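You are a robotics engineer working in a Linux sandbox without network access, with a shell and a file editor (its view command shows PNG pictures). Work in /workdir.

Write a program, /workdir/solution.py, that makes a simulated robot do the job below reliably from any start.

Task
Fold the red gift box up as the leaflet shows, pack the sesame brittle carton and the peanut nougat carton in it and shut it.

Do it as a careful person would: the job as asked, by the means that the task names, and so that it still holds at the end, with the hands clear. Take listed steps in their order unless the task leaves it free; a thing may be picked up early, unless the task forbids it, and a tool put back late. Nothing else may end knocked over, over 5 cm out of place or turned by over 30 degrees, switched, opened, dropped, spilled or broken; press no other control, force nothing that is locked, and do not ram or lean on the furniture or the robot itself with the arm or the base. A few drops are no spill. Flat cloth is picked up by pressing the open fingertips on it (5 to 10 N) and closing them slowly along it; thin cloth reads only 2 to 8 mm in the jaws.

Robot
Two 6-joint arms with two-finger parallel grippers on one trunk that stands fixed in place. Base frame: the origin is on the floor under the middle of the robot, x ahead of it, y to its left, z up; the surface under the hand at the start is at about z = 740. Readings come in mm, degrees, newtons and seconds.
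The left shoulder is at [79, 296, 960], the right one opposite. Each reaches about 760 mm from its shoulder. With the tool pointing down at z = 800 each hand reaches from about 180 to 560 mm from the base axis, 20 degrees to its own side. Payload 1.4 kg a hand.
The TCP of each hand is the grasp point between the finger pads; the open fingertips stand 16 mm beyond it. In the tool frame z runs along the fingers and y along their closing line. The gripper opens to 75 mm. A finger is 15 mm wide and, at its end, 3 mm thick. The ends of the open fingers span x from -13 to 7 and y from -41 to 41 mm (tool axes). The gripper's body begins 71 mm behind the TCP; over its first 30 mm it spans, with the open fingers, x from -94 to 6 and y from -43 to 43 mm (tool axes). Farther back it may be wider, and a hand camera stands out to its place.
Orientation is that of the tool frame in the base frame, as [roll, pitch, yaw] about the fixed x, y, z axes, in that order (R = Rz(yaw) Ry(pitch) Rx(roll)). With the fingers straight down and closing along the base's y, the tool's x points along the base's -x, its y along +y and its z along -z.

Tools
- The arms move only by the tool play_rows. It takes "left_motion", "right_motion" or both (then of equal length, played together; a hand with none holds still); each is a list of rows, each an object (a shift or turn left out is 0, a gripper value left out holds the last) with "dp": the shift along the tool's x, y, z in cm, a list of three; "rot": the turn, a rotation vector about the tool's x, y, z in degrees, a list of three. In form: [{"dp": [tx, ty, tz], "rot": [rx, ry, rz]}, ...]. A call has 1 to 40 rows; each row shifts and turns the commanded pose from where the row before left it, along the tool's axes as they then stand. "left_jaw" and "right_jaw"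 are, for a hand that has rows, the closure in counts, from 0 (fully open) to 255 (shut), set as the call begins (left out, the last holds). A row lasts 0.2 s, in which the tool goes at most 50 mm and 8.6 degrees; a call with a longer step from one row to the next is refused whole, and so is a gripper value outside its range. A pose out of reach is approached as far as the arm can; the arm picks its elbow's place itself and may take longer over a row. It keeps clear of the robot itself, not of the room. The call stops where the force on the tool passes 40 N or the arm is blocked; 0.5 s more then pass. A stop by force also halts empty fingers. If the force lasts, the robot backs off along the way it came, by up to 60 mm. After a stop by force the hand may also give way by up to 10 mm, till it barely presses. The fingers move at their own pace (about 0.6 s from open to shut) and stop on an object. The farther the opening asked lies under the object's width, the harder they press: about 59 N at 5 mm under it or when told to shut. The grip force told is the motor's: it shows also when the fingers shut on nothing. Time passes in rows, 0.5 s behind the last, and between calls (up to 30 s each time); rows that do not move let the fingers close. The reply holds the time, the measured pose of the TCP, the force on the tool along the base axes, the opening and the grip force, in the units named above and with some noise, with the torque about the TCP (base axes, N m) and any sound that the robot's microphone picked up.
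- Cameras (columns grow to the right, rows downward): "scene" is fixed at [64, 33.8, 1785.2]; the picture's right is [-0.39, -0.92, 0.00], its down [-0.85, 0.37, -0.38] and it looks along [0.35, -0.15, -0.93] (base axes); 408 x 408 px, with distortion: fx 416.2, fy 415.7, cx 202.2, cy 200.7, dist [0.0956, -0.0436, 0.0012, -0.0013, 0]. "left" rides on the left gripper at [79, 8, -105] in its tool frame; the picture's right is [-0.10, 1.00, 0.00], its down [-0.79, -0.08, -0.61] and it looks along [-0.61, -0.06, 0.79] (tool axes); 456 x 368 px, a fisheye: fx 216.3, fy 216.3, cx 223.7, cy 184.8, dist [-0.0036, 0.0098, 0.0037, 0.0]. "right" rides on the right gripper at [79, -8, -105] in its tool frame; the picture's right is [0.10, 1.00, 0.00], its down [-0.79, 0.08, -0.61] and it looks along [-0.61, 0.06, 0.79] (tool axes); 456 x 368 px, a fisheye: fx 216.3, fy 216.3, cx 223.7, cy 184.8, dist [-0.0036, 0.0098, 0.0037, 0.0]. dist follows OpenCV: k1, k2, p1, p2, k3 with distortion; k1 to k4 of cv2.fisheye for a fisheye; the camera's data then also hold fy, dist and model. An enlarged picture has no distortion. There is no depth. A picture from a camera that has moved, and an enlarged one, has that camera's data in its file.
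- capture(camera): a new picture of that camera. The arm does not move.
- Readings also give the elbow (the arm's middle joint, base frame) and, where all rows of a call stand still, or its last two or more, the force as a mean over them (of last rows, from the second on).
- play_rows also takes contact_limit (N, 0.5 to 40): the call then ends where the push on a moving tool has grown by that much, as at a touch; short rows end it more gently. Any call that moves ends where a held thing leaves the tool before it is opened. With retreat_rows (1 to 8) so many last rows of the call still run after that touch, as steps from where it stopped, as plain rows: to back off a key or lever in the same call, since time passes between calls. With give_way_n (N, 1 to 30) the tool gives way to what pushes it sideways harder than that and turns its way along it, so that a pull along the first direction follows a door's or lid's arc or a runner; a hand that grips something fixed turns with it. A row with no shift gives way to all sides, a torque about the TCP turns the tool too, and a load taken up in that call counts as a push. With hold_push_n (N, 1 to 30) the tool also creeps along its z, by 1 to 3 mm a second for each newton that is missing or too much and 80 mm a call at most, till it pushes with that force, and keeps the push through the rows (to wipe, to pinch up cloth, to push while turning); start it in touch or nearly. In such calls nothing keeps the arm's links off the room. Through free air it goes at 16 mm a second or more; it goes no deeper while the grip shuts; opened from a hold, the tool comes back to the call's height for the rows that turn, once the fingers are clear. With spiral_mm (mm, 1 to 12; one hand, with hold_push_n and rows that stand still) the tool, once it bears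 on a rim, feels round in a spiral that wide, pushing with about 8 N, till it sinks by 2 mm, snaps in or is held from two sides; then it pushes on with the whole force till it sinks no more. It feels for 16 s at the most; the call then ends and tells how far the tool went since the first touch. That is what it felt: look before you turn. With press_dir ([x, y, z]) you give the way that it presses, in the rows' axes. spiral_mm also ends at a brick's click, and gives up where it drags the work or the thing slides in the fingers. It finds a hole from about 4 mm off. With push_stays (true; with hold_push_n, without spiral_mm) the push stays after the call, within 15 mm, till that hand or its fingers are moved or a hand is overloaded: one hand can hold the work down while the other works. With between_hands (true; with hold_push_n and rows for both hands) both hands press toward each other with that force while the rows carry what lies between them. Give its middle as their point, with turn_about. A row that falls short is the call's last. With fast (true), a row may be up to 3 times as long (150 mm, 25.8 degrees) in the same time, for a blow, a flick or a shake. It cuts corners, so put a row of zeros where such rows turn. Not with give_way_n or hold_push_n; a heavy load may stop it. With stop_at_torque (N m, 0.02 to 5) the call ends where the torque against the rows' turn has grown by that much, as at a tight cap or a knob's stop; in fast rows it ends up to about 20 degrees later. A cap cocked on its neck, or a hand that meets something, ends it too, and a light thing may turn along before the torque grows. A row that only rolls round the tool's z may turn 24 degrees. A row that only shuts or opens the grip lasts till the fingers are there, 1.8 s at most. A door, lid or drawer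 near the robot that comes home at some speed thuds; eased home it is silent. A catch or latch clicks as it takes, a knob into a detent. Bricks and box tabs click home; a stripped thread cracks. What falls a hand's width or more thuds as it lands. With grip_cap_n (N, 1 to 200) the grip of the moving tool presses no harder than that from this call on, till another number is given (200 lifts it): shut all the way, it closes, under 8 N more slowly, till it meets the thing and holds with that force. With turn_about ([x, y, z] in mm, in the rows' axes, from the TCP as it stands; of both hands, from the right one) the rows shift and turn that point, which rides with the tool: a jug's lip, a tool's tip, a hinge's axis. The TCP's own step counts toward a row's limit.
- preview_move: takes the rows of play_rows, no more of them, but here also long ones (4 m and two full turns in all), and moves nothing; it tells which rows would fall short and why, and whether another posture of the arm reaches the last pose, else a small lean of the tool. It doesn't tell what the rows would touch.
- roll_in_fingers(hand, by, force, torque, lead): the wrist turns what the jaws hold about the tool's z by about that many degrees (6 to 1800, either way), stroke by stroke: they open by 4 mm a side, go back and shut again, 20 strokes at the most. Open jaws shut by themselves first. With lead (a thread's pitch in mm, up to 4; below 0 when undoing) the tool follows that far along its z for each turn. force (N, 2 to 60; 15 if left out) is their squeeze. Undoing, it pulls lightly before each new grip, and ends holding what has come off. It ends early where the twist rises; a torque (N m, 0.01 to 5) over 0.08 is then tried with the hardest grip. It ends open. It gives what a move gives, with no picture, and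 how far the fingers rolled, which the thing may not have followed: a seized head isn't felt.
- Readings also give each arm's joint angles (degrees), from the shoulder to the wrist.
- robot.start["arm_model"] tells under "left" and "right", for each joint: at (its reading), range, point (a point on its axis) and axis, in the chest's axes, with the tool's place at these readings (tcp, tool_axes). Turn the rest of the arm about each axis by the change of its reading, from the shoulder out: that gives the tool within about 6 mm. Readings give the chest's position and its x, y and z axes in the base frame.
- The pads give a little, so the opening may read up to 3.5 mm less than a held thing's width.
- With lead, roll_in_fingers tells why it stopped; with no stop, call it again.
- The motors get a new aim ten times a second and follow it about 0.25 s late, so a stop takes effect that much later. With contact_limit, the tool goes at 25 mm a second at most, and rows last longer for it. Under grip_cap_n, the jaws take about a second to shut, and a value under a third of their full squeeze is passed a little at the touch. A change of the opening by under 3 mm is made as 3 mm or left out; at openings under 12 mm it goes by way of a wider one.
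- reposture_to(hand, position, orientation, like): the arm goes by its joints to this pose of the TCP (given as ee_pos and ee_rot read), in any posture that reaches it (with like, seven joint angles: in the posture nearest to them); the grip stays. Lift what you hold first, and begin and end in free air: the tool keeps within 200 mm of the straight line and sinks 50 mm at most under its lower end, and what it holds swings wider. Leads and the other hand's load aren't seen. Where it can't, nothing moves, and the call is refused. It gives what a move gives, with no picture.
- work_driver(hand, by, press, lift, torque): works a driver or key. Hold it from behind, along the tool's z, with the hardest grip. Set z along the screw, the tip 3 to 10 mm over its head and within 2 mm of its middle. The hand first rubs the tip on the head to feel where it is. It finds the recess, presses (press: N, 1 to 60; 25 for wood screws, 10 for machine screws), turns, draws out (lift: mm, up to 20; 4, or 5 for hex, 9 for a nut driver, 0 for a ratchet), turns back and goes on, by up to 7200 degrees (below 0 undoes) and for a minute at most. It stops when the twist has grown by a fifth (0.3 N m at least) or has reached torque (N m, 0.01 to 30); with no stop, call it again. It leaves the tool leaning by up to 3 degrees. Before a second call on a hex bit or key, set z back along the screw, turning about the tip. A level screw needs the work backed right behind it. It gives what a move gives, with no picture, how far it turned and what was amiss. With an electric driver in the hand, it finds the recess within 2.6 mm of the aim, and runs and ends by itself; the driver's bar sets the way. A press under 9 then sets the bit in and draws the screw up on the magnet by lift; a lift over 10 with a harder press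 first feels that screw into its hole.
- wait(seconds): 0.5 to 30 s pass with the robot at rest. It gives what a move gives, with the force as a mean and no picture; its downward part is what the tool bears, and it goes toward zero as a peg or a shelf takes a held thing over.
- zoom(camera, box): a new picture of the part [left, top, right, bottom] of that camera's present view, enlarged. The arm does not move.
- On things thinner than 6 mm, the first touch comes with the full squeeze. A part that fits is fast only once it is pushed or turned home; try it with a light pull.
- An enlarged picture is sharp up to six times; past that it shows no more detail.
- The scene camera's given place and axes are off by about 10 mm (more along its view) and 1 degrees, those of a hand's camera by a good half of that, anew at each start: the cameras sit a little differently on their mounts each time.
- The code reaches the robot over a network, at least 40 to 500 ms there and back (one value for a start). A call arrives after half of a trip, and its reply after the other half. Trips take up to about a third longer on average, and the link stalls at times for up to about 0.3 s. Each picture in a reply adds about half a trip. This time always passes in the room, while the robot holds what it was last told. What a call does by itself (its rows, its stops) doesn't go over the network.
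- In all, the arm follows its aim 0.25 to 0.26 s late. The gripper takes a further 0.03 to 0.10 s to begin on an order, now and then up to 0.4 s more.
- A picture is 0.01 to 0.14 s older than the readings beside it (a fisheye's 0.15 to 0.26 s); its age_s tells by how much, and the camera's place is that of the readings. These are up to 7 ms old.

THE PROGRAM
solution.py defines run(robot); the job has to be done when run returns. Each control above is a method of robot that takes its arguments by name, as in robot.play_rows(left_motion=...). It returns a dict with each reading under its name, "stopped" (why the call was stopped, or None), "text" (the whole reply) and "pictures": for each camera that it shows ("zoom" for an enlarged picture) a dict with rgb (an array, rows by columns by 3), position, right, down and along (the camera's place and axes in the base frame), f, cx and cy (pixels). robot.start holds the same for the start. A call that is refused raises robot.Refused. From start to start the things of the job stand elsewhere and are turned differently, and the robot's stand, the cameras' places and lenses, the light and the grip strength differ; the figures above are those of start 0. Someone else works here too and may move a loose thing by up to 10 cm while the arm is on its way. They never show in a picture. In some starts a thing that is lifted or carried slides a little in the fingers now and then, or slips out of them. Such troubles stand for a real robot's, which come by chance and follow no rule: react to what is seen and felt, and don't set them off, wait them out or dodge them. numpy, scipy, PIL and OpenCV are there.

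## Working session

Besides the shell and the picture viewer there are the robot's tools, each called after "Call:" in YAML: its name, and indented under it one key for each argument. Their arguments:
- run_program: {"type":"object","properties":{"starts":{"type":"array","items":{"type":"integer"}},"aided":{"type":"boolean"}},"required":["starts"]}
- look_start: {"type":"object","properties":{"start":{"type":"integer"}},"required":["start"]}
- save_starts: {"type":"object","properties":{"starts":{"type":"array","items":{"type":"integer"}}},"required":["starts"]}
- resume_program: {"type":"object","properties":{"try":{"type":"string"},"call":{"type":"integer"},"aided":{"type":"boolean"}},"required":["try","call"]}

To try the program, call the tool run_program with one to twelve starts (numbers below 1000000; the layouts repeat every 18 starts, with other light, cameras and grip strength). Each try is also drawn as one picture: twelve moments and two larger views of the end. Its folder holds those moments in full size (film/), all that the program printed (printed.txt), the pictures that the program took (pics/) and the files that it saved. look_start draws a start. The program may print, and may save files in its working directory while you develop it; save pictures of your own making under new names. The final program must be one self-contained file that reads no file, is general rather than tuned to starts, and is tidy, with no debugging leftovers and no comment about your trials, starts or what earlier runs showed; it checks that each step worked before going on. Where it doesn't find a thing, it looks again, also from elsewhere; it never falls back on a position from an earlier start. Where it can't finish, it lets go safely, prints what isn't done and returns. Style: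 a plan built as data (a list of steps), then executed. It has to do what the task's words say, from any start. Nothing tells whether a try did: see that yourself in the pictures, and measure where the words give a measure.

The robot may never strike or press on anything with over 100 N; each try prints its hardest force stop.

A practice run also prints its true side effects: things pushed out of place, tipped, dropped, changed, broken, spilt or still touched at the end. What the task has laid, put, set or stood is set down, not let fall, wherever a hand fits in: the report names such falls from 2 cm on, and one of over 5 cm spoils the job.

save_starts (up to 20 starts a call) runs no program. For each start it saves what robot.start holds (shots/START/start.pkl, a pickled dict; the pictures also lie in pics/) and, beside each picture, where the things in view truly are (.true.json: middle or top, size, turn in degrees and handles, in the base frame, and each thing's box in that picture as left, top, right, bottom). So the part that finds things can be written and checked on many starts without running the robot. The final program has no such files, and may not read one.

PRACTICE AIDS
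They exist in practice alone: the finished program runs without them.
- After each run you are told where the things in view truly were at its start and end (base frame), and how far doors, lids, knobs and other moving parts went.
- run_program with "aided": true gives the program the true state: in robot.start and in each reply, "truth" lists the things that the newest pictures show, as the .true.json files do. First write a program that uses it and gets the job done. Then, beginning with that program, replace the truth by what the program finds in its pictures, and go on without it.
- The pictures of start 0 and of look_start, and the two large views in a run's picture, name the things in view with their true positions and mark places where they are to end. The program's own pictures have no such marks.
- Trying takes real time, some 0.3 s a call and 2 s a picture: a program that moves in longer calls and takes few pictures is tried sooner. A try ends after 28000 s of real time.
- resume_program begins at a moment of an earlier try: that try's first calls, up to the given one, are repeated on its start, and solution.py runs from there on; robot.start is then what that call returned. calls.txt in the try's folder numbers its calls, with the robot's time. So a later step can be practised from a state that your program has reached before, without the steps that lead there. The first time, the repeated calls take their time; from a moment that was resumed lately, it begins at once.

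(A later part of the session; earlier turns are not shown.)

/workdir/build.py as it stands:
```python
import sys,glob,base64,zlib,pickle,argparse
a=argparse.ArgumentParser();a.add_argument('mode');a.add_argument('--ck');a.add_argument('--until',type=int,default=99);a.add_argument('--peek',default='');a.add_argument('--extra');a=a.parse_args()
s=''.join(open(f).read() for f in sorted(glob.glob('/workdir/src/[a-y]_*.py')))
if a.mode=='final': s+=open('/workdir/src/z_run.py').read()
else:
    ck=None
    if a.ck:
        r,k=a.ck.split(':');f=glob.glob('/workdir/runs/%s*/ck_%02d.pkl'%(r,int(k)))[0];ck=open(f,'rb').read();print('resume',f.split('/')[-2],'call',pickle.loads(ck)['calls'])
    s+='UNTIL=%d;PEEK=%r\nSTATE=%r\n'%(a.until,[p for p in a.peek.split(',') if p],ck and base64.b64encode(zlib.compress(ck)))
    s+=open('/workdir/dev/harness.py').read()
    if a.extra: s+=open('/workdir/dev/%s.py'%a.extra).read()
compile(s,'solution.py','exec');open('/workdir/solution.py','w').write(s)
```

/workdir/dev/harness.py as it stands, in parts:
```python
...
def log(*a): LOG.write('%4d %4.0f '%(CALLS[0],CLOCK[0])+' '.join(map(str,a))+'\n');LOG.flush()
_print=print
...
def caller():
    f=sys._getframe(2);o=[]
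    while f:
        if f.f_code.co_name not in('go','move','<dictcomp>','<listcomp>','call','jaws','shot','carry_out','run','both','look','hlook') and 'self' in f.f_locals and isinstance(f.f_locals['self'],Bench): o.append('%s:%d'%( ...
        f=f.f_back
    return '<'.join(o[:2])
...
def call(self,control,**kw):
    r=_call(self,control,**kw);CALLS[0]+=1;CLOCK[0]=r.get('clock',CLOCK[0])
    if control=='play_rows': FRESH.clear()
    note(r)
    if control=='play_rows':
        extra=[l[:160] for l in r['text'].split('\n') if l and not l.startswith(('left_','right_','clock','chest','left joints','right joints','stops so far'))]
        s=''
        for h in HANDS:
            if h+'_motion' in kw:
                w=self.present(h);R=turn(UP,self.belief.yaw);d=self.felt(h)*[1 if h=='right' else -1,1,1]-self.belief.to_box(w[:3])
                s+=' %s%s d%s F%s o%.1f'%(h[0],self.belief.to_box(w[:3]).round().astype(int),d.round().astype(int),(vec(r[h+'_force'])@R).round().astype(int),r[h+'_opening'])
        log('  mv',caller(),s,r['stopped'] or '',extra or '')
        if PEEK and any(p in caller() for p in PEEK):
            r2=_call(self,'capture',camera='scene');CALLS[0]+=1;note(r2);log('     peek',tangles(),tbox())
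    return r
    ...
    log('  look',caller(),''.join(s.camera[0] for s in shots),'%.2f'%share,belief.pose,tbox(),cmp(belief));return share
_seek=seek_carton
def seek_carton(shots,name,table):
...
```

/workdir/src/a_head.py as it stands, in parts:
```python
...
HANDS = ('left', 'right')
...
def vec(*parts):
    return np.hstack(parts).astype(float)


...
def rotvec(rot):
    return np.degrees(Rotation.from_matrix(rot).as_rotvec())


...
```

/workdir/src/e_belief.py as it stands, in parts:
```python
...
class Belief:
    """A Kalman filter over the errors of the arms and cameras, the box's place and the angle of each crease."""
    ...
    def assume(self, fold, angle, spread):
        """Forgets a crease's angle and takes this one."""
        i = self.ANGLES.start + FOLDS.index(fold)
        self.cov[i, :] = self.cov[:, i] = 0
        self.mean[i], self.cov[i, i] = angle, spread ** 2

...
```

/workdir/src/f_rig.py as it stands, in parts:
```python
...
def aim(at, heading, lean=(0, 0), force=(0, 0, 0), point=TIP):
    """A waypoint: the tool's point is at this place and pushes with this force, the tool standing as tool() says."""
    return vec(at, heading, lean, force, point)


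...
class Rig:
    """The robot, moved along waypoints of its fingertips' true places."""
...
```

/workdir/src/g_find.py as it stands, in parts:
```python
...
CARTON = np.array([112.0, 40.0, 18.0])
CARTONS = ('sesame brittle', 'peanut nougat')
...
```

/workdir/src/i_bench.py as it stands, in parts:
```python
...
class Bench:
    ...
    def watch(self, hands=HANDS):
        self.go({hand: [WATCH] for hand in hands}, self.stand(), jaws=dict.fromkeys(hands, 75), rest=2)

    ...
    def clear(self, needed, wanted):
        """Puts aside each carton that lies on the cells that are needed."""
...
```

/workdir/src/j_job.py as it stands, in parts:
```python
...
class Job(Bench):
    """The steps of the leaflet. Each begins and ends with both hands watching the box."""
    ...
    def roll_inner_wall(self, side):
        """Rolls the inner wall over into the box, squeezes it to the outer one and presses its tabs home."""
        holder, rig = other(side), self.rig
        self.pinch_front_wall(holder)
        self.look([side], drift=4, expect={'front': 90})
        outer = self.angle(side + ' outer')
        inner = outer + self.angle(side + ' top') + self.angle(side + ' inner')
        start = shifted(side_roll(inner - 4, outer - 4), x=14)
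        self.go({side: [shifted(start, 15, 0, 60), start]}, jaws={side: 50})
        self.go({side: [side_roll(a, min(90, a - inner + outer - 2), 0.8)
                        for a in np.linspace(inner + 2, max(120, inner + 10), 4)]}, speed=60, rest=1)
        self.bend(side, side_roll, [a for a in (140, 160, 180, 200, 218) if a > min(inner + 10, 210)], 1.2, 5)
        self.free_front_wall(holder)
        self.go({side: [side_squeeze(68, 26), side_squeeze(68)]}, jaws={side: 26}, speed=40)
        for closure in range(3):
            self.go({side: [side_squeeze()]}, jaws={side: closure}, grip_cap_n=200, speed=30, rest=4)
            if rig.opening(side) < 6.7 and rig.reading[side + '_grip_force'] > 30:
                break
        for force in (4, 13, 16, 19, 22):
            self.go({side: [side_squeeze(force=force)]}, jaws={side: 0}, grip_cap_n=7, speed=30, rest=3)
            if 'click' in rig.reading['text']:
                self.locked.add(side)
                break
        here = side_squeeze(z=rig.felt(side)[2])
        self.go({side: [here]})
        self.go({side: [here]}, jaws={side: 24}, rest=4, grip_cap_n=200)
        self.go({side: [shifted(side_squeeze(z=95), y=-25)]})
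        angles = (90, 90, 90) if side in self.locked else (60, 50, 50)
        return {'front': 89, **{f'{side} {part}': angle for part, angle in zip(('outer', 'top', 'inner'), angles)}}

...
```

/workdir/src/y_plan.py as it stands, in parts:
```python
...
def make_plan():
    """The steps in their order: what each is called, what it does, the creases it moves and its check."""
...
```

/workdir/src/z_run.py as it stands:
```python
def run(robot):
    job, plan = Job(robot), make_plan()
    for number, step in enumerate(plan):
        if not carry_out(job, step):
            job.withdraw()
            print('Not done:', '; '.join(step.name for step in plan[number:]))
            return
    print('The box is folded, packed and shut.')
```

```bash
cd /workdir; cut -c1-230 runs/056_start0/log.txt | sed -n '1,135p' | grep -v "mv learn_arms\|mv views\|mv watch"
```

```text
   0    0 STEP 0 find the blank and the cartons
  13   16   look learn_arms:1112<survey:1097 l 1.00 [413.8 -43.2 233.5] (400 -45 -127) 
  15   20   look learn_arms:1112<survey:1097 l 1.00 [414.1 -45.1 233.4] (400 -45 -127) 
  17   27   look learn_arms:1112<survey:1097 l 1.00 [415.4 -44.9 233.6] (400 -45 -127) 
  19   31   look learn_arms:1112<survey:1097 l 0.99 [414.8 -45.2 233.5] (400 -45 -127) 
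  24   39   look learn_arms:1112<survey:1097 r 1.00 [415.4 -42.2 233.7] (400 -45 -127) 
  26   43   look learn_arms:1112<survey:1097 r 1.00 [414.9 -39.1 233.7] (400 -45 -127) 
  28   50   look learn_arms:1112<survey:1097 r 0.99 [416.4 -42.2 233.7] (400 -45 -127) 
  30   54   look learn_arms:1112<survey:1097 r 1.00 [416.4 -40.4 233.7] (400 -45 -127) 
  33   59   carton find_carton:1161<survey:1101 sesame 12 (array([559.8, 165.6, 147.7]), np.float64(18.0)) ([547.0, 163.0, 749.0], -32.0, 0)
  33   59   carton find_carton:1161<survey:1101 peanut 12 (array([338.5, 319.8, 150.8]), np.float64(18.0)) ([327.0, 317.0, 749.0], -29.0, 0)
  36   62   look  lr 0.99 [415.2 -42.2 233.5] (400 -45 -127) 
  36   62 table 252.0 724.0 [377.   0. -90.]
  36   62 STEP 1 lay the blank square before the robot
  38   62   look arrange:1341<lay_out:1420 lr 0.99 [415.3 -42.2 233.5] (400 -45 -127) 
  39   69   mv drag:1367<arrange:1343  l[-89 -24  47] d[ 2 -2  0] F[0 0 1] o75.0 r[83 32 47] d[ 2 -1 -1] F[ 1 -1  2] o75.0  
  41   69   look drag:1368<arrange:1343 lr 0.95 [415.3 -43.6 233.5] (400 -45 -127) 
  42   72   mv drag:1371<arrange:1343  l[-90 -25  11] d[ 2 -2 -1] F[0 0 2] o0.0 r[82 31 11] d[ 2 -1  0] F[1 0 1] o0.0  
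  43   74   mv drag:1372<arrange:1343  l[-90 -25   2] d[ 1 -2  0] F[-1  1  7] o0.0 r[82 31  2] d[1 0 2] F[ 1 -1  7] o0.0  
  44   78   mv drag:1373<arrange:1343  l[ -33 -102    2] d[ 2 -4  1] F[-1  0  4] o0.0 r[70 46  2] d[-9  7  2] F[1 0 4] o0.0  
  45   80   mv drag:1374<arrange:1343  l[ -33 -102  102] d[ 2 -1  0] F[ 0  0 -3] o0.0 r[ 70  46 102] d[ 0 -2  0] F[ 1  0 -2] o0.0  
  48   84   look arrange:1346<lay_out:1420 lr 1.00 [383.7 -39.3 265.5] (369 -41 -95) 
  50   84   look arrange:1341<lay_out:1420 lr 1.00 [383.5 -39.5 265.5] (369 -41 -95) 
  51   91   mv drag:1367<arrange:1343  l[-164    5   47] d[ 0 -2 -1] F[0 0 1] o75.0 r[163   5  47] d[ 1 -1  0] F[0 0 1] o74.8  
  53   91   look drag:1368<arrange:1343 lr 1.00 [383.7 -40.5 265.4] (369 -41 -95) 
  54   94   mv drag:1371<arrange:1343  l[-165    5   11] d[-1 -2 -1] F[0 0 0] o0.0 r[162   5  11] d[ 1 -1  0] F[1 0 1] o0.0  
  55   96   mv drag:1372<arrange:1343  l[-165    5    2] d[-2 -1  2] F[0 0 7] o0.0 r[162   5   2] d[ 2 -2  2] F[ 1 -1  9] o0.0  
  56   99   mv drag:1373<arrange:1343  l[-203  -18    2] d[2 2 1] F[2 0 2] o0.0 r[122   8   2] d[2 3 1] F[1 0 6] o0.0  
  57  101   mv drag:1374<arrange:1343  l[-203  -18  102] d[2 0 0] F[ 1 -1 -2] o0.0 r[122   8 102] d[0 0 1] F[ 1  0 -2] o0.0  
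  60  105   look arrange:1346<lay_out:1420 lr 0.99 [379.9  -8.4 269.3] (366 -10 -91) 
  62  105   look arrange:1341<lay_out:1420 lr 0.99 [380.1  -8.4 269.3] (366 -10 -91) 
  63  112   mv drag:1367<arrange:1343  l[-163    5   47] d[-1 -2 -1] F[-1  0  2] o75.0 r[163   5  47] d[ 1  0 -2] F[0 0 1] o75.0  
  65  112   look drag:1368<arrange:1343 lr 1.00 [381.1  -8.6 269.3] (366 -10 -91) 
  66  115   mv drag:1371<arrange:1343  l[-163    4   11] d[ 0 -2  5] F[0 0 3] o74.8 r[163   4  11] d[ 1 -4  0] F[ 0  1 -1] o0.0 stopped in row 2 (left hand): the force on the tool passed its limit at 40 N (the readings are from af
  66  115 !! lay the blank square before the robot: a move fell short (stopped in row 2 (left hand): the force on the tool passed its limit at 40 N (the readings are from after the stop); the commanded pose is now the measured one
  67  117   mv withdraw:1185  l[-164    2   15] d[0 0 0] F[0 0 1] o74.8 r[165   0  10] d[0 1 0] F[ 0  2 -2] o20.0  
  68  119   mv withdraw:1189  l[-181   -3   62] d[ 1  0 -1] F[ 1  0 -2] o75.0  
  69  120   mv withdraw:1190  l[-181   -3  160] d[ 0  0 -1] F[ 1  1 -1] o75.0  
  70  122   mv withdraw:1189  r[182  -3  57] d[-1  2  4] F[ 0  0 -2] o20.0  
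  71  124   mv withdraw:1190  r[182  -3 160] d[0 0 4] F[-1 -1 -2] o20.0  
  72  129   mv find_box:1148  l[-150  -40  150] d[ 0 -1  0] F[0 2 1] o75.0 r[150 -40 150] d[0 0 5] F[1 2 1] o75.0  
  74  129   look find_box:1150 lr 0.99 [379.8  -8.3 269.3] (366 -10 -91) 
  74  129 !! again lay the blank square before the robot
  76  129   look arrange:1341<lay_out:1420 lr 0.99 [379.9  -8.4 269.3] (366 -10 -91) 
  77  136   mv drag:1367<arrange:1343  l[-163    5   47] d[-1 -3 -2] F[0 0 1] o75.0 r[163   5  47] d[0 0 3] F[-1  0  1] o75.0  
  79  136   look drag:1368<arrange:1343 lr 1.00 [380.8  -9.  269.3] (366 -10 -91) 
  80  139   mv drag:1371<arrange:1343  l[-164    4   11] d[-1 -3 -1] F[0 0 2] o0.0 r[163   4  11] d[0 1 3] F[ 0 -1  1] o0.0  
  81  141   mv drag:1372<arrange:1343  l[-164    4    2] d[-2 -2  2] F[-1 -1  9] o0.0 r[163   4   2] d[1 0 2] F[ 0 -1  4] o0.0  
  82  143   mv drag:1373<arrange:1343  l[-172   -1    2] d[-1 -2  2] F[-1  3  3] o0.0 r[154   3   2] d[ 1 -1  2] F[ 1 -1  5] o0.0  
  83  145   mv drag:1374<arrange:1343  l[-172   -1  102] d[-1 -1 -1] F[ 0 -2 -2] o0.0 r[154   3 102] d[1 1 3] F[-1 -1 -3] o0.0  
  86  149   look arrange:1346<lay_out:1420 lr 1.00 [377.6  -2.  269.7] (364 -3 -90) 
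  89  157   look learn_arms:1112<lay_out:1421 l 1.00 [378.2  -2.  269.7] (364 -3 -90) 
  91  161   look learn_arms:1112<lay_out:1421 l 1.00 [377.9  -2.1 269.7] (364 -3 -90) 
  93  168   look learn_arms:1112<lay_out:1421 l 0.99 [378.9  -2.4 269.7] (364 -3 -90) 
  95  172   look learn_arms:1112<lay_out:1421 l 1.00 [378.6  -3.6 269.7] (364 -3 -90) 
 100  180   look learn_arms:1112<lay_out:1421 r 1.00 [378.3  -3.5 269.7] (364 -3 -90) 
 102  184   look learn_arms:1112<lay_out:1421 r 1.00 [377.7  -0.9 269.7] (364 -3 -90) 
 104  190   look learn_arms:1112<lay_out:1421 r 1.00 [377.6  -1.8 269.7] (364 -3 -90) 
 106  195   look learn_arms:1112<lay_out:1421 r 1.00 [377.7  -1.6 269.7] (364 -3 -90) 
 112  202   look  lr 0.99 [377.7  -2.4 269.7] (364 -3 -90) 
 112  202 STEP 2 lift the front wall
 113  206   mv pin:1426<lift_front_wall:1478  r[ 5 60 11] d[1 1 4] F[ 1 -3  1] o74.8  
 114  210   mv pin:1427<lift_front_wall:1478  r[ 1 60  3] d[ 5 -2  0] F[ 2  2 22] o74.8  
 115  212   mv prise:1455<lift_front_wall:1479  l[-26 -92  48] d[-3 -1 -3] F[-1  0  0] o30.0  
 116  212   look check_unmoved:1141<prise:1456 l 0.94 [378.5  -3.4 269.7] (364 -3 -90) 
 117  214   mv prise:1465<lift_front_wall:1479  l[ -26 -100   12] d[-2 -1 -3] F[-1  0  3] o30.0  
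 118  217   mv prise:1466<lift_front_wall:1479  l[-26 -96   3] d[-2 -3  3] F[0 1 1] o30.0 stopped in row 11 (right hand): the force on the tool passed its limit at 40 N (the readings are from after the stop); the commanded pose is
 118  217 !! lift the front wall: a move fell short (stopped in row 11 (right hand): the force on the tool passed its limit at 40 N (the readings are from after the stop); the commanded pose is now the measured one)
 119  219   mv withdraw:1185  l[-29 -98   5] d[0 8 2] F[1 0 1] o50.0 r[-1 61  5] d[0 0 0] F[0 2 0] o74.8  
 120  221   mv withdraw:1189  l[ -44 -104   53] d[0 6 0] F[ 2  0 -2] o50.0  
 121  223   mv withdraw:1190  l[ -44 -104  160] d[1 3 0] F[ 0  0 -2] o50.0  
 122  225   mv withdraw:1189  r[23 61 49] d[ 3 -5 -4] F[ 0  1 -1] o74.8  
 123  227   mv withdraw:1190  r[ 23  61 160] d[ 2 -2 -4] F[ 1 -3  0] o74.8  
 124  230   mv find_box:1148  l[-150  -40  150] d[1 2 0] F[ 2 -2  1] o75.0 r[150 -40 150] d[-1  0  5] F[-1  2  0] o74.8  
 126  230   look find_box:1150 lr 1.00 [378.9  -1.7 269.3] (365 -3 -91) 
 126  230 !! again lift the front wall
 127  234   mv pin:1426<lift_front_wall:1478  r[ 5 60 11] d[ 5 -6 -3] F[ 2 -3  2] o74.8  
 128  238   mv pin:1427<lift_front_wall:1478  r[ 1 60  3] d[ 9 -8 -2] F[ 3 -1 26] o74.8  
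 129  240   mv prise:1455<lift_front_wall:1479  l[-26 -92  48] d[-1  3 -1] F[-2 -1  1] o30.4  
 130  240   look check_unmoved:1141<prise:1456 l 0.97 [380.5  -2.8 269.3] (366 -2 -91) 
 131  242   mv prise:1465<lift_front_wall:1479  l[ -26 -100   12] d[-1  4 -1] F[-1  1  2] o30.4  
 132  246   mv prise:1466<lift_front_wall:1479  l[-26 -96   3] d[0 4 3] F[ -2 -13   4] o31.2  
 133  247   mv prise:1470<lift_front_wall:1479  l[-26 -93  23] d[15 60 29] F[ 0  0 -1] o30.4  
 134  250   mv prise:1474<lift_front_wall:1479  l[ -26 -105   73] d[0 4 1] F[ 0  1 -3] o30.4  
 135  254   mv unpin:1430<lift_front_wall:1480  r[38 60 74] d[ 3 -4 -4] F[-1  2 -1] o74.8  
 138  257   look  lr 1.00 [380.2  -1.  269.1] (367 -2 -91) 
 138  257 !! again lift the front wall
 139  261   mv pin:1426<lift_front_wall:1478  r[ 5 60 11] d[ 6 -6 -4] F[ 2 -3  0] o74.8  
 140  265   mv pin:1427<lift_front_wall:1478  r[ 1 60  3] d[ 9 -8 -1] F[ 3 -2 24] o74.8  
 141  268   mv prise:1455<lift_front_wall:1479  l[-26 -92  48] d[-1  3  0] F[-3 -1  1] o29.8  
 142  268   look check_unmoved:1141<prise:1456 l 0.96 [381.5  -2.1 269. ] (367 -1 -91) 
 143  270   mv prise:1465<lift_front_wall:1479  l[ -26 -100   12] d[-2  4 -1] F[-2  0  1] o29.8  
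 144  273   mv prise:1466<lift_front_wall:1479  l[-26 -96   3] d[-1  4  3] F[ -3 -12   3] o30.6  
 145  275   mv prise:1470<lift_front_wall:1479  l[-26 -93  23] d[18 63 31] F[ 1  1 -1] o29.8  
 146  278   mv prise:1474<lift_front_wall:1479  l[ -26 -105   73] d[0 5 1] F[ 2  1 -3] o29.8  
 147  282   mv unpin:1430<lift_front_wall:1480  r[38 60 74] d[ 3 -3 -3] F[-2  3  0] o74.8  
 150  285   look  lr 0.99 [381.7  -0.1 268.9] (368 -1 -91) 
 150  285 !! again lift the front wall
 151  289   mv pin:1426<lift_front_wall:1478  r[ 5 60 11] d[ 5 -6 -2] F[ 2 -2  1] o74.8  
 152  293   mv pin:1427<lift_front_wall:1478  r[ 1 60  3] d[ 9 -8 -2] F[ 3  0 24] o74.8  
 153  295   mv prise:1455<lift_front_wall:1479  l[-26 -92  48] d[-1  3 -1] F[-2 -2  1] o30.0  
 154  295   look check_unmoved:1141<prise:1456 l 0.97 [384.   -0.1 269. ] (369 0 -91) 
 155  297   mv prise:1465<lift_front_wall:1479  l[ -26 -100   12] d[-1  4  0] F[ 0 -1  2] o30.0  
 156  300   mv prise:1466<lift_front_wall:1479  l[-26 -96   3] d[-1  4  3] F[ -2 -13   4] o31.0  
```

```bash
cd /workdir; cut -c1-260 runs/056_start3/log.txt | grep -n "carton\|table\|STEP\|!!\|prise" | head -44
```

```text
1:   0    0 STEP 0 find the blank and the cartons
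23:  33   52   carton find_carton:1161<survey:1101 sesame 12 (array([471.6,  67.3, 174. ]), np.float64(18.0)) ([476.0, 72.0, 750.0], -6.0, 2)
24:  33   52   carton find_carton:1161<survey:1101 peanut 12 (array([449.6, 175.6, 101.1]), np.float64(18.0)) ([455.0, 179.0, 749.0], 102.0, 0)
27:  36   54 table 136.0 592.0 [307.   0. -90.]
28:  36   54 STEP 1 lay the blank square before the robot
32:  40   64   carton take:1228<clear:1299 sesame 1 (array([470.6,  68.5, 173.8]), np.float64(18.0)) ([476.0, 72.0, 750.0], -6.0, 2)
34:  42   66   carton take:1228<clear:1299 sesame 1 (array([471.1,  68.1, 174.3]), np.float64(18.0)) ([476.0, 72.0, 750.0], -6.0, 2)
45:  53   84   carton find_carton:1161<set_down:1264 sesame 1 (array([533.8, 250.2, 179. ]), np.float64(18.0)) ([539.0, 254.0, 749.0], 0.0, 0)
51:  59  100   carton take:1228<clear:1299 peanut 1 (array([449.7, 174.3, 101. ]), np.float64(18.0)) ([455.0, 179.0, 749.0], 102.0, 0)
53:  61  102   carton take:1228<clear:1299 peanut 1 (array([449.7, 173.7, 100.9]), np.float64(18.0)) ([455.0, 179.0, 749.0], 102.0, 0)
64:  72  120   carton find_carton:1161<set_down:1264 peanut 1 (array([412.7, 255.9,  89.8]), np.float64(18.0)) ([417.0, 260.0, 749.0], 90.0, 0)
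115: 136  230 STEP 2 lift the front wall
118: 139  240   mv prise:1455<lift_front_wall:1479  l[-26 -92  48] d[-28  12  21] F[-1 -1  0] o29.6  ["left hand out of reach, approached as far as the arm can: row 6 (row 6: the arm would meet the robot's body; short by 14.0 mm and 2.0 degrees)"]
119: 141  241 !! lift the front wall: a move fell short (out of reach)
127: 149  252 !! again lift the front wall
130: 152  261   mv prise:1455<lift_front_wall:1479  l[-26 -92  48] d[-27  12  20] F[-2 -2  0] o29.8  ["left hand out of reach, approached as far as the arm can: row 6 (row 6: the arm would meet the robot's body; short by 12.0 mm and 2.0 degrees)"]
131: 154  263 !! lift the front wall: a move fell short (out of reach)
139: 162  273 !! again lift the front wall
142: 165  282   mv prise:1455<lift_front_wall:1479  l[-26 -92  48] d[-27  10  18] F[-4 -1  1] o30.1  ["left hand out of reach, approached as far as the arm can: row 6 (row 6: the arm would meet the robot's body; short by 12.0 mm and 2.0 degrees)"]
143: 167  284 !! lift the front wall: a move fell short (out of reach)
151: 175  294 !! again lift the front wall
154: 178  303   mv prise:1455<lift_front_wall:1479  l[-26 -92  48] d[-28  10  19] F[-2  0  1] o30.2  ["left hand out of reach, approached as far as the arm can: row 6 (row 6: the arm would meet the robot's body; short by 12.0 mm and 2.0 degrees)"]
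155: 180  305 !! lift the front wall: a move fell short (out of reach)
```

```bash
cd /workdir; cat > dev/prev.py <<'E'
import re
def run(robot):
    real=Rig(robot);real.move({h:[aim((320,s*250,950),180)] for h,s in zip(HANDS,(1,-1))},rest=2)
    REC=[];OP={h:75 for h in HANDS};TH=[1.5]
    def call(self,control,**k):
        for h in HANDS:
            if h+'_jaw' in k: OP[h]=max(TH[0],75*(1-k[h+'_jaw']/255))
            self.reading[h+'_opening']=OP[h];self.reading[h+'_grip_force']=50
        self.reading['text']='click';self.reading['stopped']=None;return self.reading
    Rig.call=call;_j=Rig.joints;Rig.joints=lambda s,h:s.planned[h] if h in s.planned else _j(s,h)
    _row=Rig.row;ROWS={};_move=Rig.move
    def row(s,h,w): r=_row(s,h,w);ROWS[h].append(s.sent[h]);return r
    def move(s,paths,**k):
        for h in HANDS: ROWS[h]=[]
        _move(s,paths,**k);n=max(map(len,ROWS.values()));c=caller()
        for i in range(n-1,-1,-3): REC.append((c,{h:ROWS[h][i] if ROWS[h] else s.sent[h] for h in HANDS}))
        m=len(range(n-1,-1,-3));REC[-m:]=REC[-m:][::-1]
    Rig.row,Rig.move=row,move
    def look(s,hands=HANDS,drift=2,expect=None):
        for f,a in(expect or {}).items(): s.belief.assume(f,a,1)
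        s.moved=0;return [None]
    Job.look=look;Rig.shot=lambda *a:None;Rig.learn_fingers=lambda *a:2;Belief.put_in_room=lambda *a:None
    for x,y,yaw in BOXES:
        job=Job(robot);b=job.belief;b.mean[b.BOX]=x,y,yaw;job.watch();C={CARTONS[0]:vec(x+200,y+175,0),CARTONS[1]:vec(x+200,y+240,0)}
        job.cartons={n:(p,CARTON) for n,p in C.items()};globals()['seek_carton']=lambda s,n,t:(C[n],CARTON)
        def fc(n,shots=()): job.cartons[n]=(vec(x,y,0),CARTON)
        job.find_carton=fc;job.arrange=lambda *a:None;log('BOX',x,y,yaw)
        for st in make_plan()[1:]:
            REC.clear();TH[0]=38 if 'pack' in st.name else 1.5
            try: ex=st.action(job);job.watch();job.look(expect=ex)
            except Setback as e: log(st.name,'SETBACK',e);job.watch();continue
            W={}
            for i in range(0,len(REC),14):
                part=REC[i:i+14];M={}
                for h in HANDS:
                    P=[real.sent[h]]+[r[1][h] for r in part]
                    M[h+'_motion']=[{'dp':((q[0]-p[0])@p[1]/10).tolist(),'rot':rotvec(p[1].T@q[1]).tolist()} for p,q in zip(P,P[1:])]
                try: t=robot.preview_move(**M)['text']
                except robot.Refused as e: log('refused',e);continue
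                if 'short' in t or 'body' in t: log('  ',st.name,sorted({r[0] for r in part}),t[:420].replace('\n',' '))
    _print('done')
BOXES=[(290,0,-90),(320,0,-90),(350,0,-90),(400,0,-90)]
E
python3 build.py dev --extra prev
```

```text
(no output)
```

Call:
run_program:
  starts: [3]

```text
start 3: the program crashed; ended at 58 s after 243 calls; force stops 0; side effects: none; picture: runs/057_start3/film.png
truly, at the start (base frame, mm): red gift box middle [336.0, -95.0, 741.0], turned -116.0 degrees; sesame brittle carton middle [476.0, 72.0, 750.0], turned -6.0 degrees; red gift box inside top [339.0, -97.0, 742.0], turned -116.0 degrees; peanut nougat carton middle [455.0, 179.0, 749.0], turned 102.0 degrees; red gift box left inner wall middle [410.0, 57.0, 741.0], turned to -0.0 degrees (shut 90.0, open 0.0); red gift box left wall top middle [396.0, 30.0, 741.0], turned to -0.0 degrees (shut 90.0, open 0.0); green round plug middle [392.0, 368.0, 746.0], turned -90.0 degrees; red gift box left front ear middle [306.0, 30.0, 741.0], turned to -0.0 degrees (shut 90.0, open 0.0); red gift box left outer wall middle [383.0, 1.0, 741.0], turned to 0.0 degrees (shut 90.0, open 0.0); red gift box right outer wall middle [289.0, -192.0, 741.0], turned to -0.0 degrees (shut 90.0, open 0.0); red gift box right wall top middle [275.0, -220.0, 741.0], turned to -0.0 degrees (shut 90.0, open 0.0); red gift box right front ear middle [219.0, -149.0, 741.0], turned to -0.0 degrees (shut 90.0, open 0.0); red gift box front wall middle [262.0, -59.0, 741.0], turned to -0.0 degrees (shut 90.0, open 0.0); red gift box right back ear middle [365.0, -220.0, 741.0], turned to 0.0 degrees (shut 90.0, open 0.0); green flat plug middle [391.0, 412.0, 745.0],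 turned -90.0 degrees; red gift box back wall middle [410.0, -131.0, 741.0], turned to 0.0 degrees (shut 90.0, open 0.0)
truly, at the end (base frame, mm): red gift box middle [336.0, -95.0, 741.0], turned -116.0 degrees; sesame brittle carton middle [476.0, 72.0, 750.0], turned -6.0 degrees; red gift box inside top [339.0, -97.0, 742.0], turned -116.0 degrees; peanut nougat carton middle [455.0, 179.0, 749.0], turned 102.0 degrees; red gift box right back ear middle [365.0, -220.0, 741.0], turned to 0.0 degrees (shut 90.0, open 0.0); red gift box right wall top middle [275.0, -220.0, 741.0], turned to -0.0 degrees (shut 90.0, open 0.0); red gift box right inner wall middle [261.0, -248.0, 741.0], turned to -0.0 degrees (shut 90.0, open 0.0); red gift box right outer wall middle [289.0, -192.0, 741.0], turned to -0.0 degrees (shut 90.0, open 0.0); red gift box right lid wing middle [444.0, -250.0, 741.0], turned to 0.0 degrees (shut 90.0, open 0.0); green round plug middle [392.0, 368.0, 746.0], turned -90.0 degrees; green lead middle [272.0, 390.0, 742.0]; red gift box right front ear middle [219.0, -149.0, 741.0], turned to -0.0 degrees (shut 90.0, open 0.0); red gift box back wall middle [410.0, -131.0, 741.0], turned to 0.0 degrees (shut 90.0, open 0.0); green flat plug middle [391.0, 412.0, 745.0], turned -90.0 degrees; red gift box lid middle [483.0, -167.0, 741.0], turned to -0.0 degrees (shut 90.0, open 0.0); red gift box front wall middle [262.0, -59.0, 741.0], turned to -0.0 degrees (shut 90.0, open 0.0)
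truly, parts that move: red gift box left inner wall turns from 90 (shut) to 0 (open) degrees: -0 at the start, -0 to -0 on the way, -0 at the end; red gift box left wall top turns from 90 (shut) to 0 (open) degrees: -0 at the start, -0 to -0 on the way, -0 at the end; red gift box left front ear turns from 90 (shut) to 0 (open) degrees: -0 at the start, -0 to -0 on the way, -0 at the end; red gift box left outer wall turns from 90 (shut) to 0 (open) degrees: 0 at the start, 0 to 0 on the way, 0 at the end; red gift box right outer wall turns from 90 (shut) to 0 (open) degrees: -0 at the start, -0 to -0 on the way, -0 at the end; red gift box right wall top turns from 90 (shut) to 0 (open) degrees: -0 at the start, -0 to -0 on the way, -0 at the end; red gift box right front ear turns from 90 (shut) to 0 (open) degrees: -0 at the start, -0 to -0 on the way, -0 at the end; red gift box front wall turns from 90 (shut) to 0 (open) degrees: -0 at the start, -0 to -0 on the way, -0 at the end
~~^^^^^^^^^^^^^^^^^^^^^^^^^^^^^^^^^^^^^^^^^^^^^^^^^^
  File "solution.py", line 1251, in carry
    self.rig.move({hand: path}, **options)
    ~~~~~~~~~~~~~^^^^^^^^^^^^^^^^^^^^^^^^^
  File "solution.py", line 1875, in move
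    _move(s,paths,**k);n=max(map(len,ROWS.values()));c=caller()
    ~~~~~^^^^^^^^^^^^^
  File "solution.py", line 701, in move
    rows[hand].append(self.row(hand, plan[k - 1] + t * (plan[k] - plan[k - 1])))
                      ~~~~~~~~^^^^^^^^^^^^^^^^^^^^^^^^^^^^^^^^^^^^^^^^^^^^^^^^^
  File "solution.py", line 1872, in row
    def row(s,h,w): r=_row(s,h,w);ROWS[h].append(s.sent[h]);return r
                      ~~~~^^^^^^^
  File "solution.py", line 673, in row
    raise Setback(f'the {hand} hand cannot reach {np.round(waypoint[:6])}')
<run_path>.Setback: the left hand cannot reach [577. 237. 781. 180. -14.  -0.]

During handling of the above exception, another exception occurred:

Traceback (most recent call last):
  File "solution.py", line 1891, in run
    except Setback as e: log(st.name,'SETBACK',e);job.watch();continue
                                                  ~~~~~~~~~^^
  File "solution.py", line 1118, in watch
    self.go({hand: [WATCH] for hand in hands}, self.stand(), jaws=dict.fromkeys(hands, 75), rest=2)
    ~~~~~~~^^^^^^^^^^^^^^^^^^^^^^^^^^^^^^^^^^^^^^^^^^^^^^^^^^^^^^^^^^^^^^^^^^^^^^^^^^^^^^^^^^^^^^^^
  File "solution.py", line 722, in go
    self.move({hand: [in_room(hand, w, frame) for w in path] for hand, path in paths.items()}, **options)
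    ~~~~~~~~~^^^^^^^^^^^^^^^^^^^^^^^^^^^^^^^^^^^^^^^^^^^^^^^^^^^^^^^^^^^^^^^^^^^^^^^^^^^^^^^^^^^^^^^^^^^^
  File "solution.py", line 1875, in move
    _move(s,paths,**k);n=max(map(len,ROWS.values()));c=caller()
    ~~~~~^^^^^^^^^^^^^
  File "solution.py", line 701, in move
    rows[hand].append(self.row(hand, plan[k - 1] + t * (plan[k] - plan[k - 1])))
                      ~~~~~~~~^^^^^^^^^^^^^^^^^^^^^^^^^^^^^^^^^^^^^^^^^^^^^^^^^
  File "solution.py", line 1872, in row
    def row(s,h,w): r=_row(s,h,w);ROWS[h].append(s.sent[h]);return r
                      ~~~~^^^^^^^
  File "solution.py", line 673, in row
    raise Setback(f'the {hand} hand cannot reach {np.round(waypoint[:6])}')
<run_path>.Setback: the left hand cannot reach [570. 229. 793. 171. -13.   4.]
```

```bash
cd /workdir && cat runs/057_start3/log.txt | cut -c1-220 | head -120; wc -l src/*
```

```text
   1    2   mv   l[320 250 210] d[0 1 0] F[2 0 0] o75.0 r[ 320 -250  210] d[ 0 -3  0] F[0 0 1] o75.0  
   1    2 BOX 290 0 -90
   1    2    lift the front wall ['pin:1426<lift_front_wall:1478', 'pin:1427<lift_front_wall:1478', 'prise:1455<lift_front_wall:1479', 'prise:1465<lift_front_wall:1479'] left hand would fall short: row 12, 13, 14 (row 12
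   1    2    lift the front wall ['prise:1466<lift_front_wall:1479', 'prise:1470<lift_front_wall:1479', 'prise:1474<lift_front_wall:1479', 'unpin:1430<lift_front_wall:1480'] left hand would fall short: row 1, 2, 3, 4, 5,
   1    2    lift the front wall ['unpin:1430<lift_front_wall:1480', 'watch:1118'] left hand would fall short: row 1, 2, 3, 4 (row 1: the arm would meet the robot's body; short by 50.0 mm and 15.0 degrees; another postur
   1    2    lift a wing ['lift_wing:1485', 'prise:1455<lift_wing:1486', 'prise:1465<lift_wing:1486', 'prise:1466<lift_wing:1486', 'prise:1470<lift_wing:1486', 'prise:1474<lift_wing:1486'] right hand would fall short: ro
   1    2    raise the back wall ['bend:1437<raise_back_wall:1524', 'pinch:1378<raise_back_wall:1523', 'raise_back_wall:1527', 'raise_back_wall:1528', 'raise_back_wall:1529'] right hand would fall short: row 5, 6, 7, 8 (
   1    2    raise the front wall ['pin:1426<raise_front_wall:1534', 'pin:1427<raise_front_wall:1534', 'raise_front_wall:1536', 'raise_front_wall:1537'] right hand would fall short: row 9, 10, 11, 12, 13, 14 (row 9: the 
   1    2    raise the front wall ['bend:1437<raise_front_wall:1538', 'raise_front_wall:1537', 'raise_front_wall:1540', 'unpin:1430<raise_front_wall:1541', 'watch:1118'] right hand would fall short: row 1, 6, 7, 8, 9, 10
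   1    2    fold the right back ear in ['bend:1437<fold_ear:1556', 'fold_ear:1554', 'fold_ear:1555', 'fold_ear:1557'] right hand would fall short: row 6, 7, 8, 9, 10, 12, 13, 14 (row 6: the arm would meet the robot's bo
   1    2    fold the right back ear in ['fold_ear:1557', 'unpin:1430<fold_ear:1558', 'watch:1118'] right hand would fall short: row 1, 2, 3, 4, 5, 6, 7, 8, 9, 10 (row 1: the arm would meet the robot's body; short by 59.
   1    2    fold the right front ear in ['fold_ear:1554', 'pin:1426<fold_ear:1549', 'pin:1427<fold_ear:1549'] right hand would fall short: row 14 (row 14: the arm would meet the robot's body; short by 4.0 mm and 5.0 deg
   1    2    fold the right front ear in ['bend:1437<fold_ear:1556', 'fold_ear:1554', 'fold_ear:1555', 'fold_ear:1557'] right hand would fall short: row 1, 4, 5, 6, 7, 8, 9, 10, 11, 12, 13, 14 (row 1: the arm would meet 
   1    2    fold the right front ear in ['fold_ear:1557', 'unpin:1430<fold_ear:1558', 'watch:1118'] right hand would fall short: row 2, 3, 4, 5, 6, 7, 8, 9, 10, 11 (row 2: the arm would meet the robot's body; short by 7
   1    2    fold the left back ear in ['bend:1437<fold_ear:1556', 'fold_ear:1554', 'fold_ear:1555', 'fold_ear:1557'] left hand would fall short: row 6, 7, 8, 9, 10, 12, 13, 14 (row 6: the arm would meet the robot's body
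   1    2    fold the left back ear in ['fold_ear:1557', 'unpin:1430<fold_ear:1558', 'watch:1118'] left hand would fall short: row 1, 2, 3, 4, 5, 6, 7, 8, 9, 10 (row 1: the arm would meet the robot's body; short by 62.0 
   1    2    fold the left front ear in ['fold_ear:1554', 'pin:1426<fold_ear:1549', 'pin:1427<fold_ear:1549'] left hand would fall short: row 14 (row 14: the arm would meet the robot's body; short by 4.0 mm and 5.0 degre
   1    2    fold the left front ear in ['bend:1437<fold_ear:1556', 'fold_ear:1554', 'fold_ear:1555', 'fold_ear:1557'] left hand would fall short: row 1, 4, 5, 6, 7, 8, 9, 10, 11, 12, 13, 14 (row 1: the arm would meet th
   1    2    fold the left front ear in ['fold_ear:1557', 'unpin:1430<fold_ear:1558', 'watch:1118'] left hand would fall short: row 2, 3, 4, 5, 6, 7, 8, 9, 10, 11 (row 2: the arm would meet the robot's body; short by 7.0
   1    2    set the back wall upright ['pinch:1378<straighten_back_wall:1568', 'straighten_back_wall:1569', 'straighten_back_wall:1570', 'straighten_back_wall:1571', 'unpin:1430<straighten_back_wall:1572', 'watch:1118']
   1    2    raise the right side wall ['pinch:1378<pinch_front_wall:1388', 'pinch_front_wall:1386<raise_side_wall:1581', 'pinch_front_wall:1387<raise_side_wall:1581', 'raise_side_wall:1583', 'raise_side_wall:1584', 'rai
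   1    2    raise the left side wall ['pinch:1378<pinch_front_wall:1388', 'pinch_front_wall:1386<raise_side_wall:1581', 'pinch_front_wall:1387<raise_side_wall:1581', 'raise_side_wall:1583', 'raise_side_wall:1584', 'rais
   1    2    roll the left inner wall in ['bend:1437<roll_inner_wall:1603', 'free_front_wall:1391<roll_inner_wall:1604', 'free_front_wall:1392<roll_inner_wall:1604', 'roll_inner_wall:1601', 'roll_inner_wall:1605', 'roll_
   1    2    roll the left inner wall in ['roll_inner_wall:1616', 'roll_inner_wall:1617', 'roll_inner_wall:1618', 'watch:1118'] left hand would fall short: row 1, 2 (row 1: the arm would meet the robot's body; short by 2
   1    2    roll the right inner wall in ['bend:1437<roll_inner_wall:1603', 'free_front_wall:1391<roll_inner_wall:1604', 'free_front_wall:1392<roll_inner_wall:1604', 'roll_inner_wall:1601', 'roll_inner_wall:1605', 'roll
   1    2    roll the right inner wall in ['roll_inner_wall:1616', 'roll_inner_wall:1617', 'roll_inner_wall:1618', 'watch:1118'] right hand would fall short: row 1, 2 (row 1: the arm would meet the robot's body; short by
   1    2    fold the wings ['fold_wings:1657', 'fold_wings:1658', 'fold_wings:1660', 'fold_wings:1661', 'watch:1118'] left hand would fall short: row 10 (row 10: the arm would meet the robot's body; short by 27.0 mm and
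   1    2    shut the lid ['grip:1694<shut_lid:1702', 'grip:1694<shut_lid:1703', 'grip:1694<shut_lid:1704', 'shut_lid:1706', 'shut_lid:1707', 'shut_lid:1708', 'shut_lid:1709', 'watch:1118'] right hand would fall short: r
   1    2 BOX 320 0 -90
   1    2    lift the front wall ['pin:1426<lift_front_wall:1478', 'pin:1427<lift_front_wall:1478', 'prise:1455<lift_front_wall:1479', 'prise:1465<lift_front_wall:1479'] left hand would fall short: row 12, 13, 14 (row 12
   1    2    lift the front wall ['prise:1466<lift_front_wall:1479', 'prise:1470<lift_front_wall:1479', 'prise:1474<lift_front_wall:1479', 'unpin:1430<lift_front_wall:1480'] left hand would fall short: row 1, 2, 5, 6, 7,
   1    2    lift the front wall ['unpin:1430<lift_front_wall:1480', 'watch:1118'] left hand would fall short: row 1, 2, 3 (row 1: the arm would meet the robot's body; short by 8.0 mm and 2.0 degrees; another posture of 
   1    2    lift a wing ['lift_wing:1485', 'prise:1455<lift_wing:1486', 'prise:1465<lift_wing:1486', 'prise:1466<lift_wing:1486', 'prise:1470<lift_wing:1486', 'prise:1474<lift_wing:1486'] right hand would fall short: ro
   1    2    raise the back wall ['bend:1437<raise_back_wall:1524', 'pinch:1378<raise_back_wall:1523', 'raise_back_wall:1527', 'raise_back_wall:1528', 'raise_back_wall:1529'] right hand would fall short: row 7 (row 7: th
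   1    2    raise the front wall ['pin:1426<raise_front_wall:1534', 'pin:1427<raise_front_wall:1534', 'raise_front_wall:1536', 'raise_front_wall:1537'] right hand would fall short: row 10, 11, 12, 13, 14 (row 10: the ar
   1    2    raise the front wall ['bend:1437<raise_front_wall:1538', 'raise_front_wall:1537', 'raise_front_wall:1540', 'unpin:1430<raise_front_wall:1541', 'watch:1118'] right hand would fall short: row 8, 9, 10 (row 8: 
   1    2    fold the right back ear in ['fold_ear:1557', 'unpin:1430<fold_ear:1558', 'watch:1118'] right hand would fall short: row 4, 5, 6, 7, 8 (row 4: the arm would meet the robot's body; short by 11.0 mm and 0.0 deg
   1    2    fold the left back ear in ['fold_ear:1557', 'unpin:1430<fold_ear:1558', 'watch:1118'] left hand would fall short: row 4, 5, 6, 7, 8 (row 4: the arm would meet the robot's body; short by 9.0 mm and 0.0 degree
   1    2    raise the right side wall ['pinch:1378<pinch_front_wall:1388', 'pinch_front_wall:1386<raise_side_wall:1581', 'pinch_front_wall:1387<raise_side_wall:1581', 'raise_side_wall:1583', 'raise_side_wall:1584', 'rai
   1    2    raise the left side wall ['pinch:1378<pinch_front_wall:1388', 'pinch_front_wall:1386<raise_side_wall:1581', 'pinch_front_wall:1387<raise_side_wall:1581', 'raise_side_wall:1583', 'raise_side_wall:1584', 'rais
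   1    2    roll the left inner wall in ['bend:1437<roll_inner_wall:1603', 'free_front_wall:1391<roll_inner_wall:1604', 'free_front_wall:1392<roll_inner_wall:1604', 'roll_inner_wall:1601', 'roll_inner_wall:1605', 'roll_
   1    2    roll the left inner wall in ['roll_inner_wall:1616', 'roll_inner_wall:1617', 'roll_inner_wall:1618', 'watch:1118'] left hand would fall short: row 1, 2 (row 1: the arm would meet the robot's body; short by 8
   1    2    roll the right inner wall in ['bend:1437<roll_inner_wall:1603', 'free_front_wall:1391<roll_inner_wall:1604', 'free_front_wall:1392<roll_inner_wall:1604', 'roll_inner_wall:1601', 'roll_inner_wall:1605', 'roll
   1    2    roll the right inner wall in ['roll_inner_wall:1616', 'roll_inner_wall:1617', 'roll_inner_wall:1618', 'watch:1118'] right hand would fall short: row 1, 2 (row 1: the arm would meet the robot's body; short by
   1    2 BOX 350 0 -90
   1    2    lift the front wall ['prise:1466<lift_front_wall:1479', 'prise:1470<lift_front_wall:1479', 'prise:1474<lift_front_wall:1479', 'unpin:1430<lift_front_wall:1480'] left hand would fall short: row 5, 6, 7, 8, 9,
   1    2    lift a wing ['lift_wing:1485', 'prise:1455<lift_wing:1486', 'prise:1465<lift_wing:1486', 'prise:1466<lift_wing:1486', 'prise:1470<lift_wing:1486', 'prise:1474<lift_wing:1486'] right hand would fall short: ro
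   1    2    raise the front wall ['pin:1426<raise_front_wall:1534', 'pin:1427<raise_front_wall:1534', 'raise_front_wall:1536', 'raise_front_wall:1537'] right hand would fall short: row 10, 11, 12, 13 (row 10: the arm wo
   1    2 BOX 400 0 -90
   1    2    lift the front wall ['prise:1466<lift_front_wall:1479', 'prise:1470<lift_front_wall:1479', 'prise:1474<lift_front_wall:1479', 'unpin:1430<lift_front_wall:1480'] left hand would fall short: row 4, 5, 6, 7, 8,
   1    2    lift a wing ['lift_wing:1485', 'prise:1455<lift_wing:1486', 'prise:1465<lift_wing:1486', 'prise:1466<lift_wing:1486', 'prise:1470<lift_wing:1486', 'prise:1474<lift_wing:1486'] right hand would fall short: ro
   1    2 pack the peanut nougat carton SETBACK the left hand cannot reach [577. 237. 781. 180. -14.  -0.]
   61 src/a_head.py
  128 src/b_blank.py
  149 src/c_view.py
   83 src/d_arm.py
  133 src/e_belief.py
  198 src/f_rig.py
  147 src/g_find.py
  144 src/h_pose.py
  360 src/i_bench.py
  309 src/j_job.py
   60 src/y_plan.py
    8 src/z_run.py
 1780 total
```

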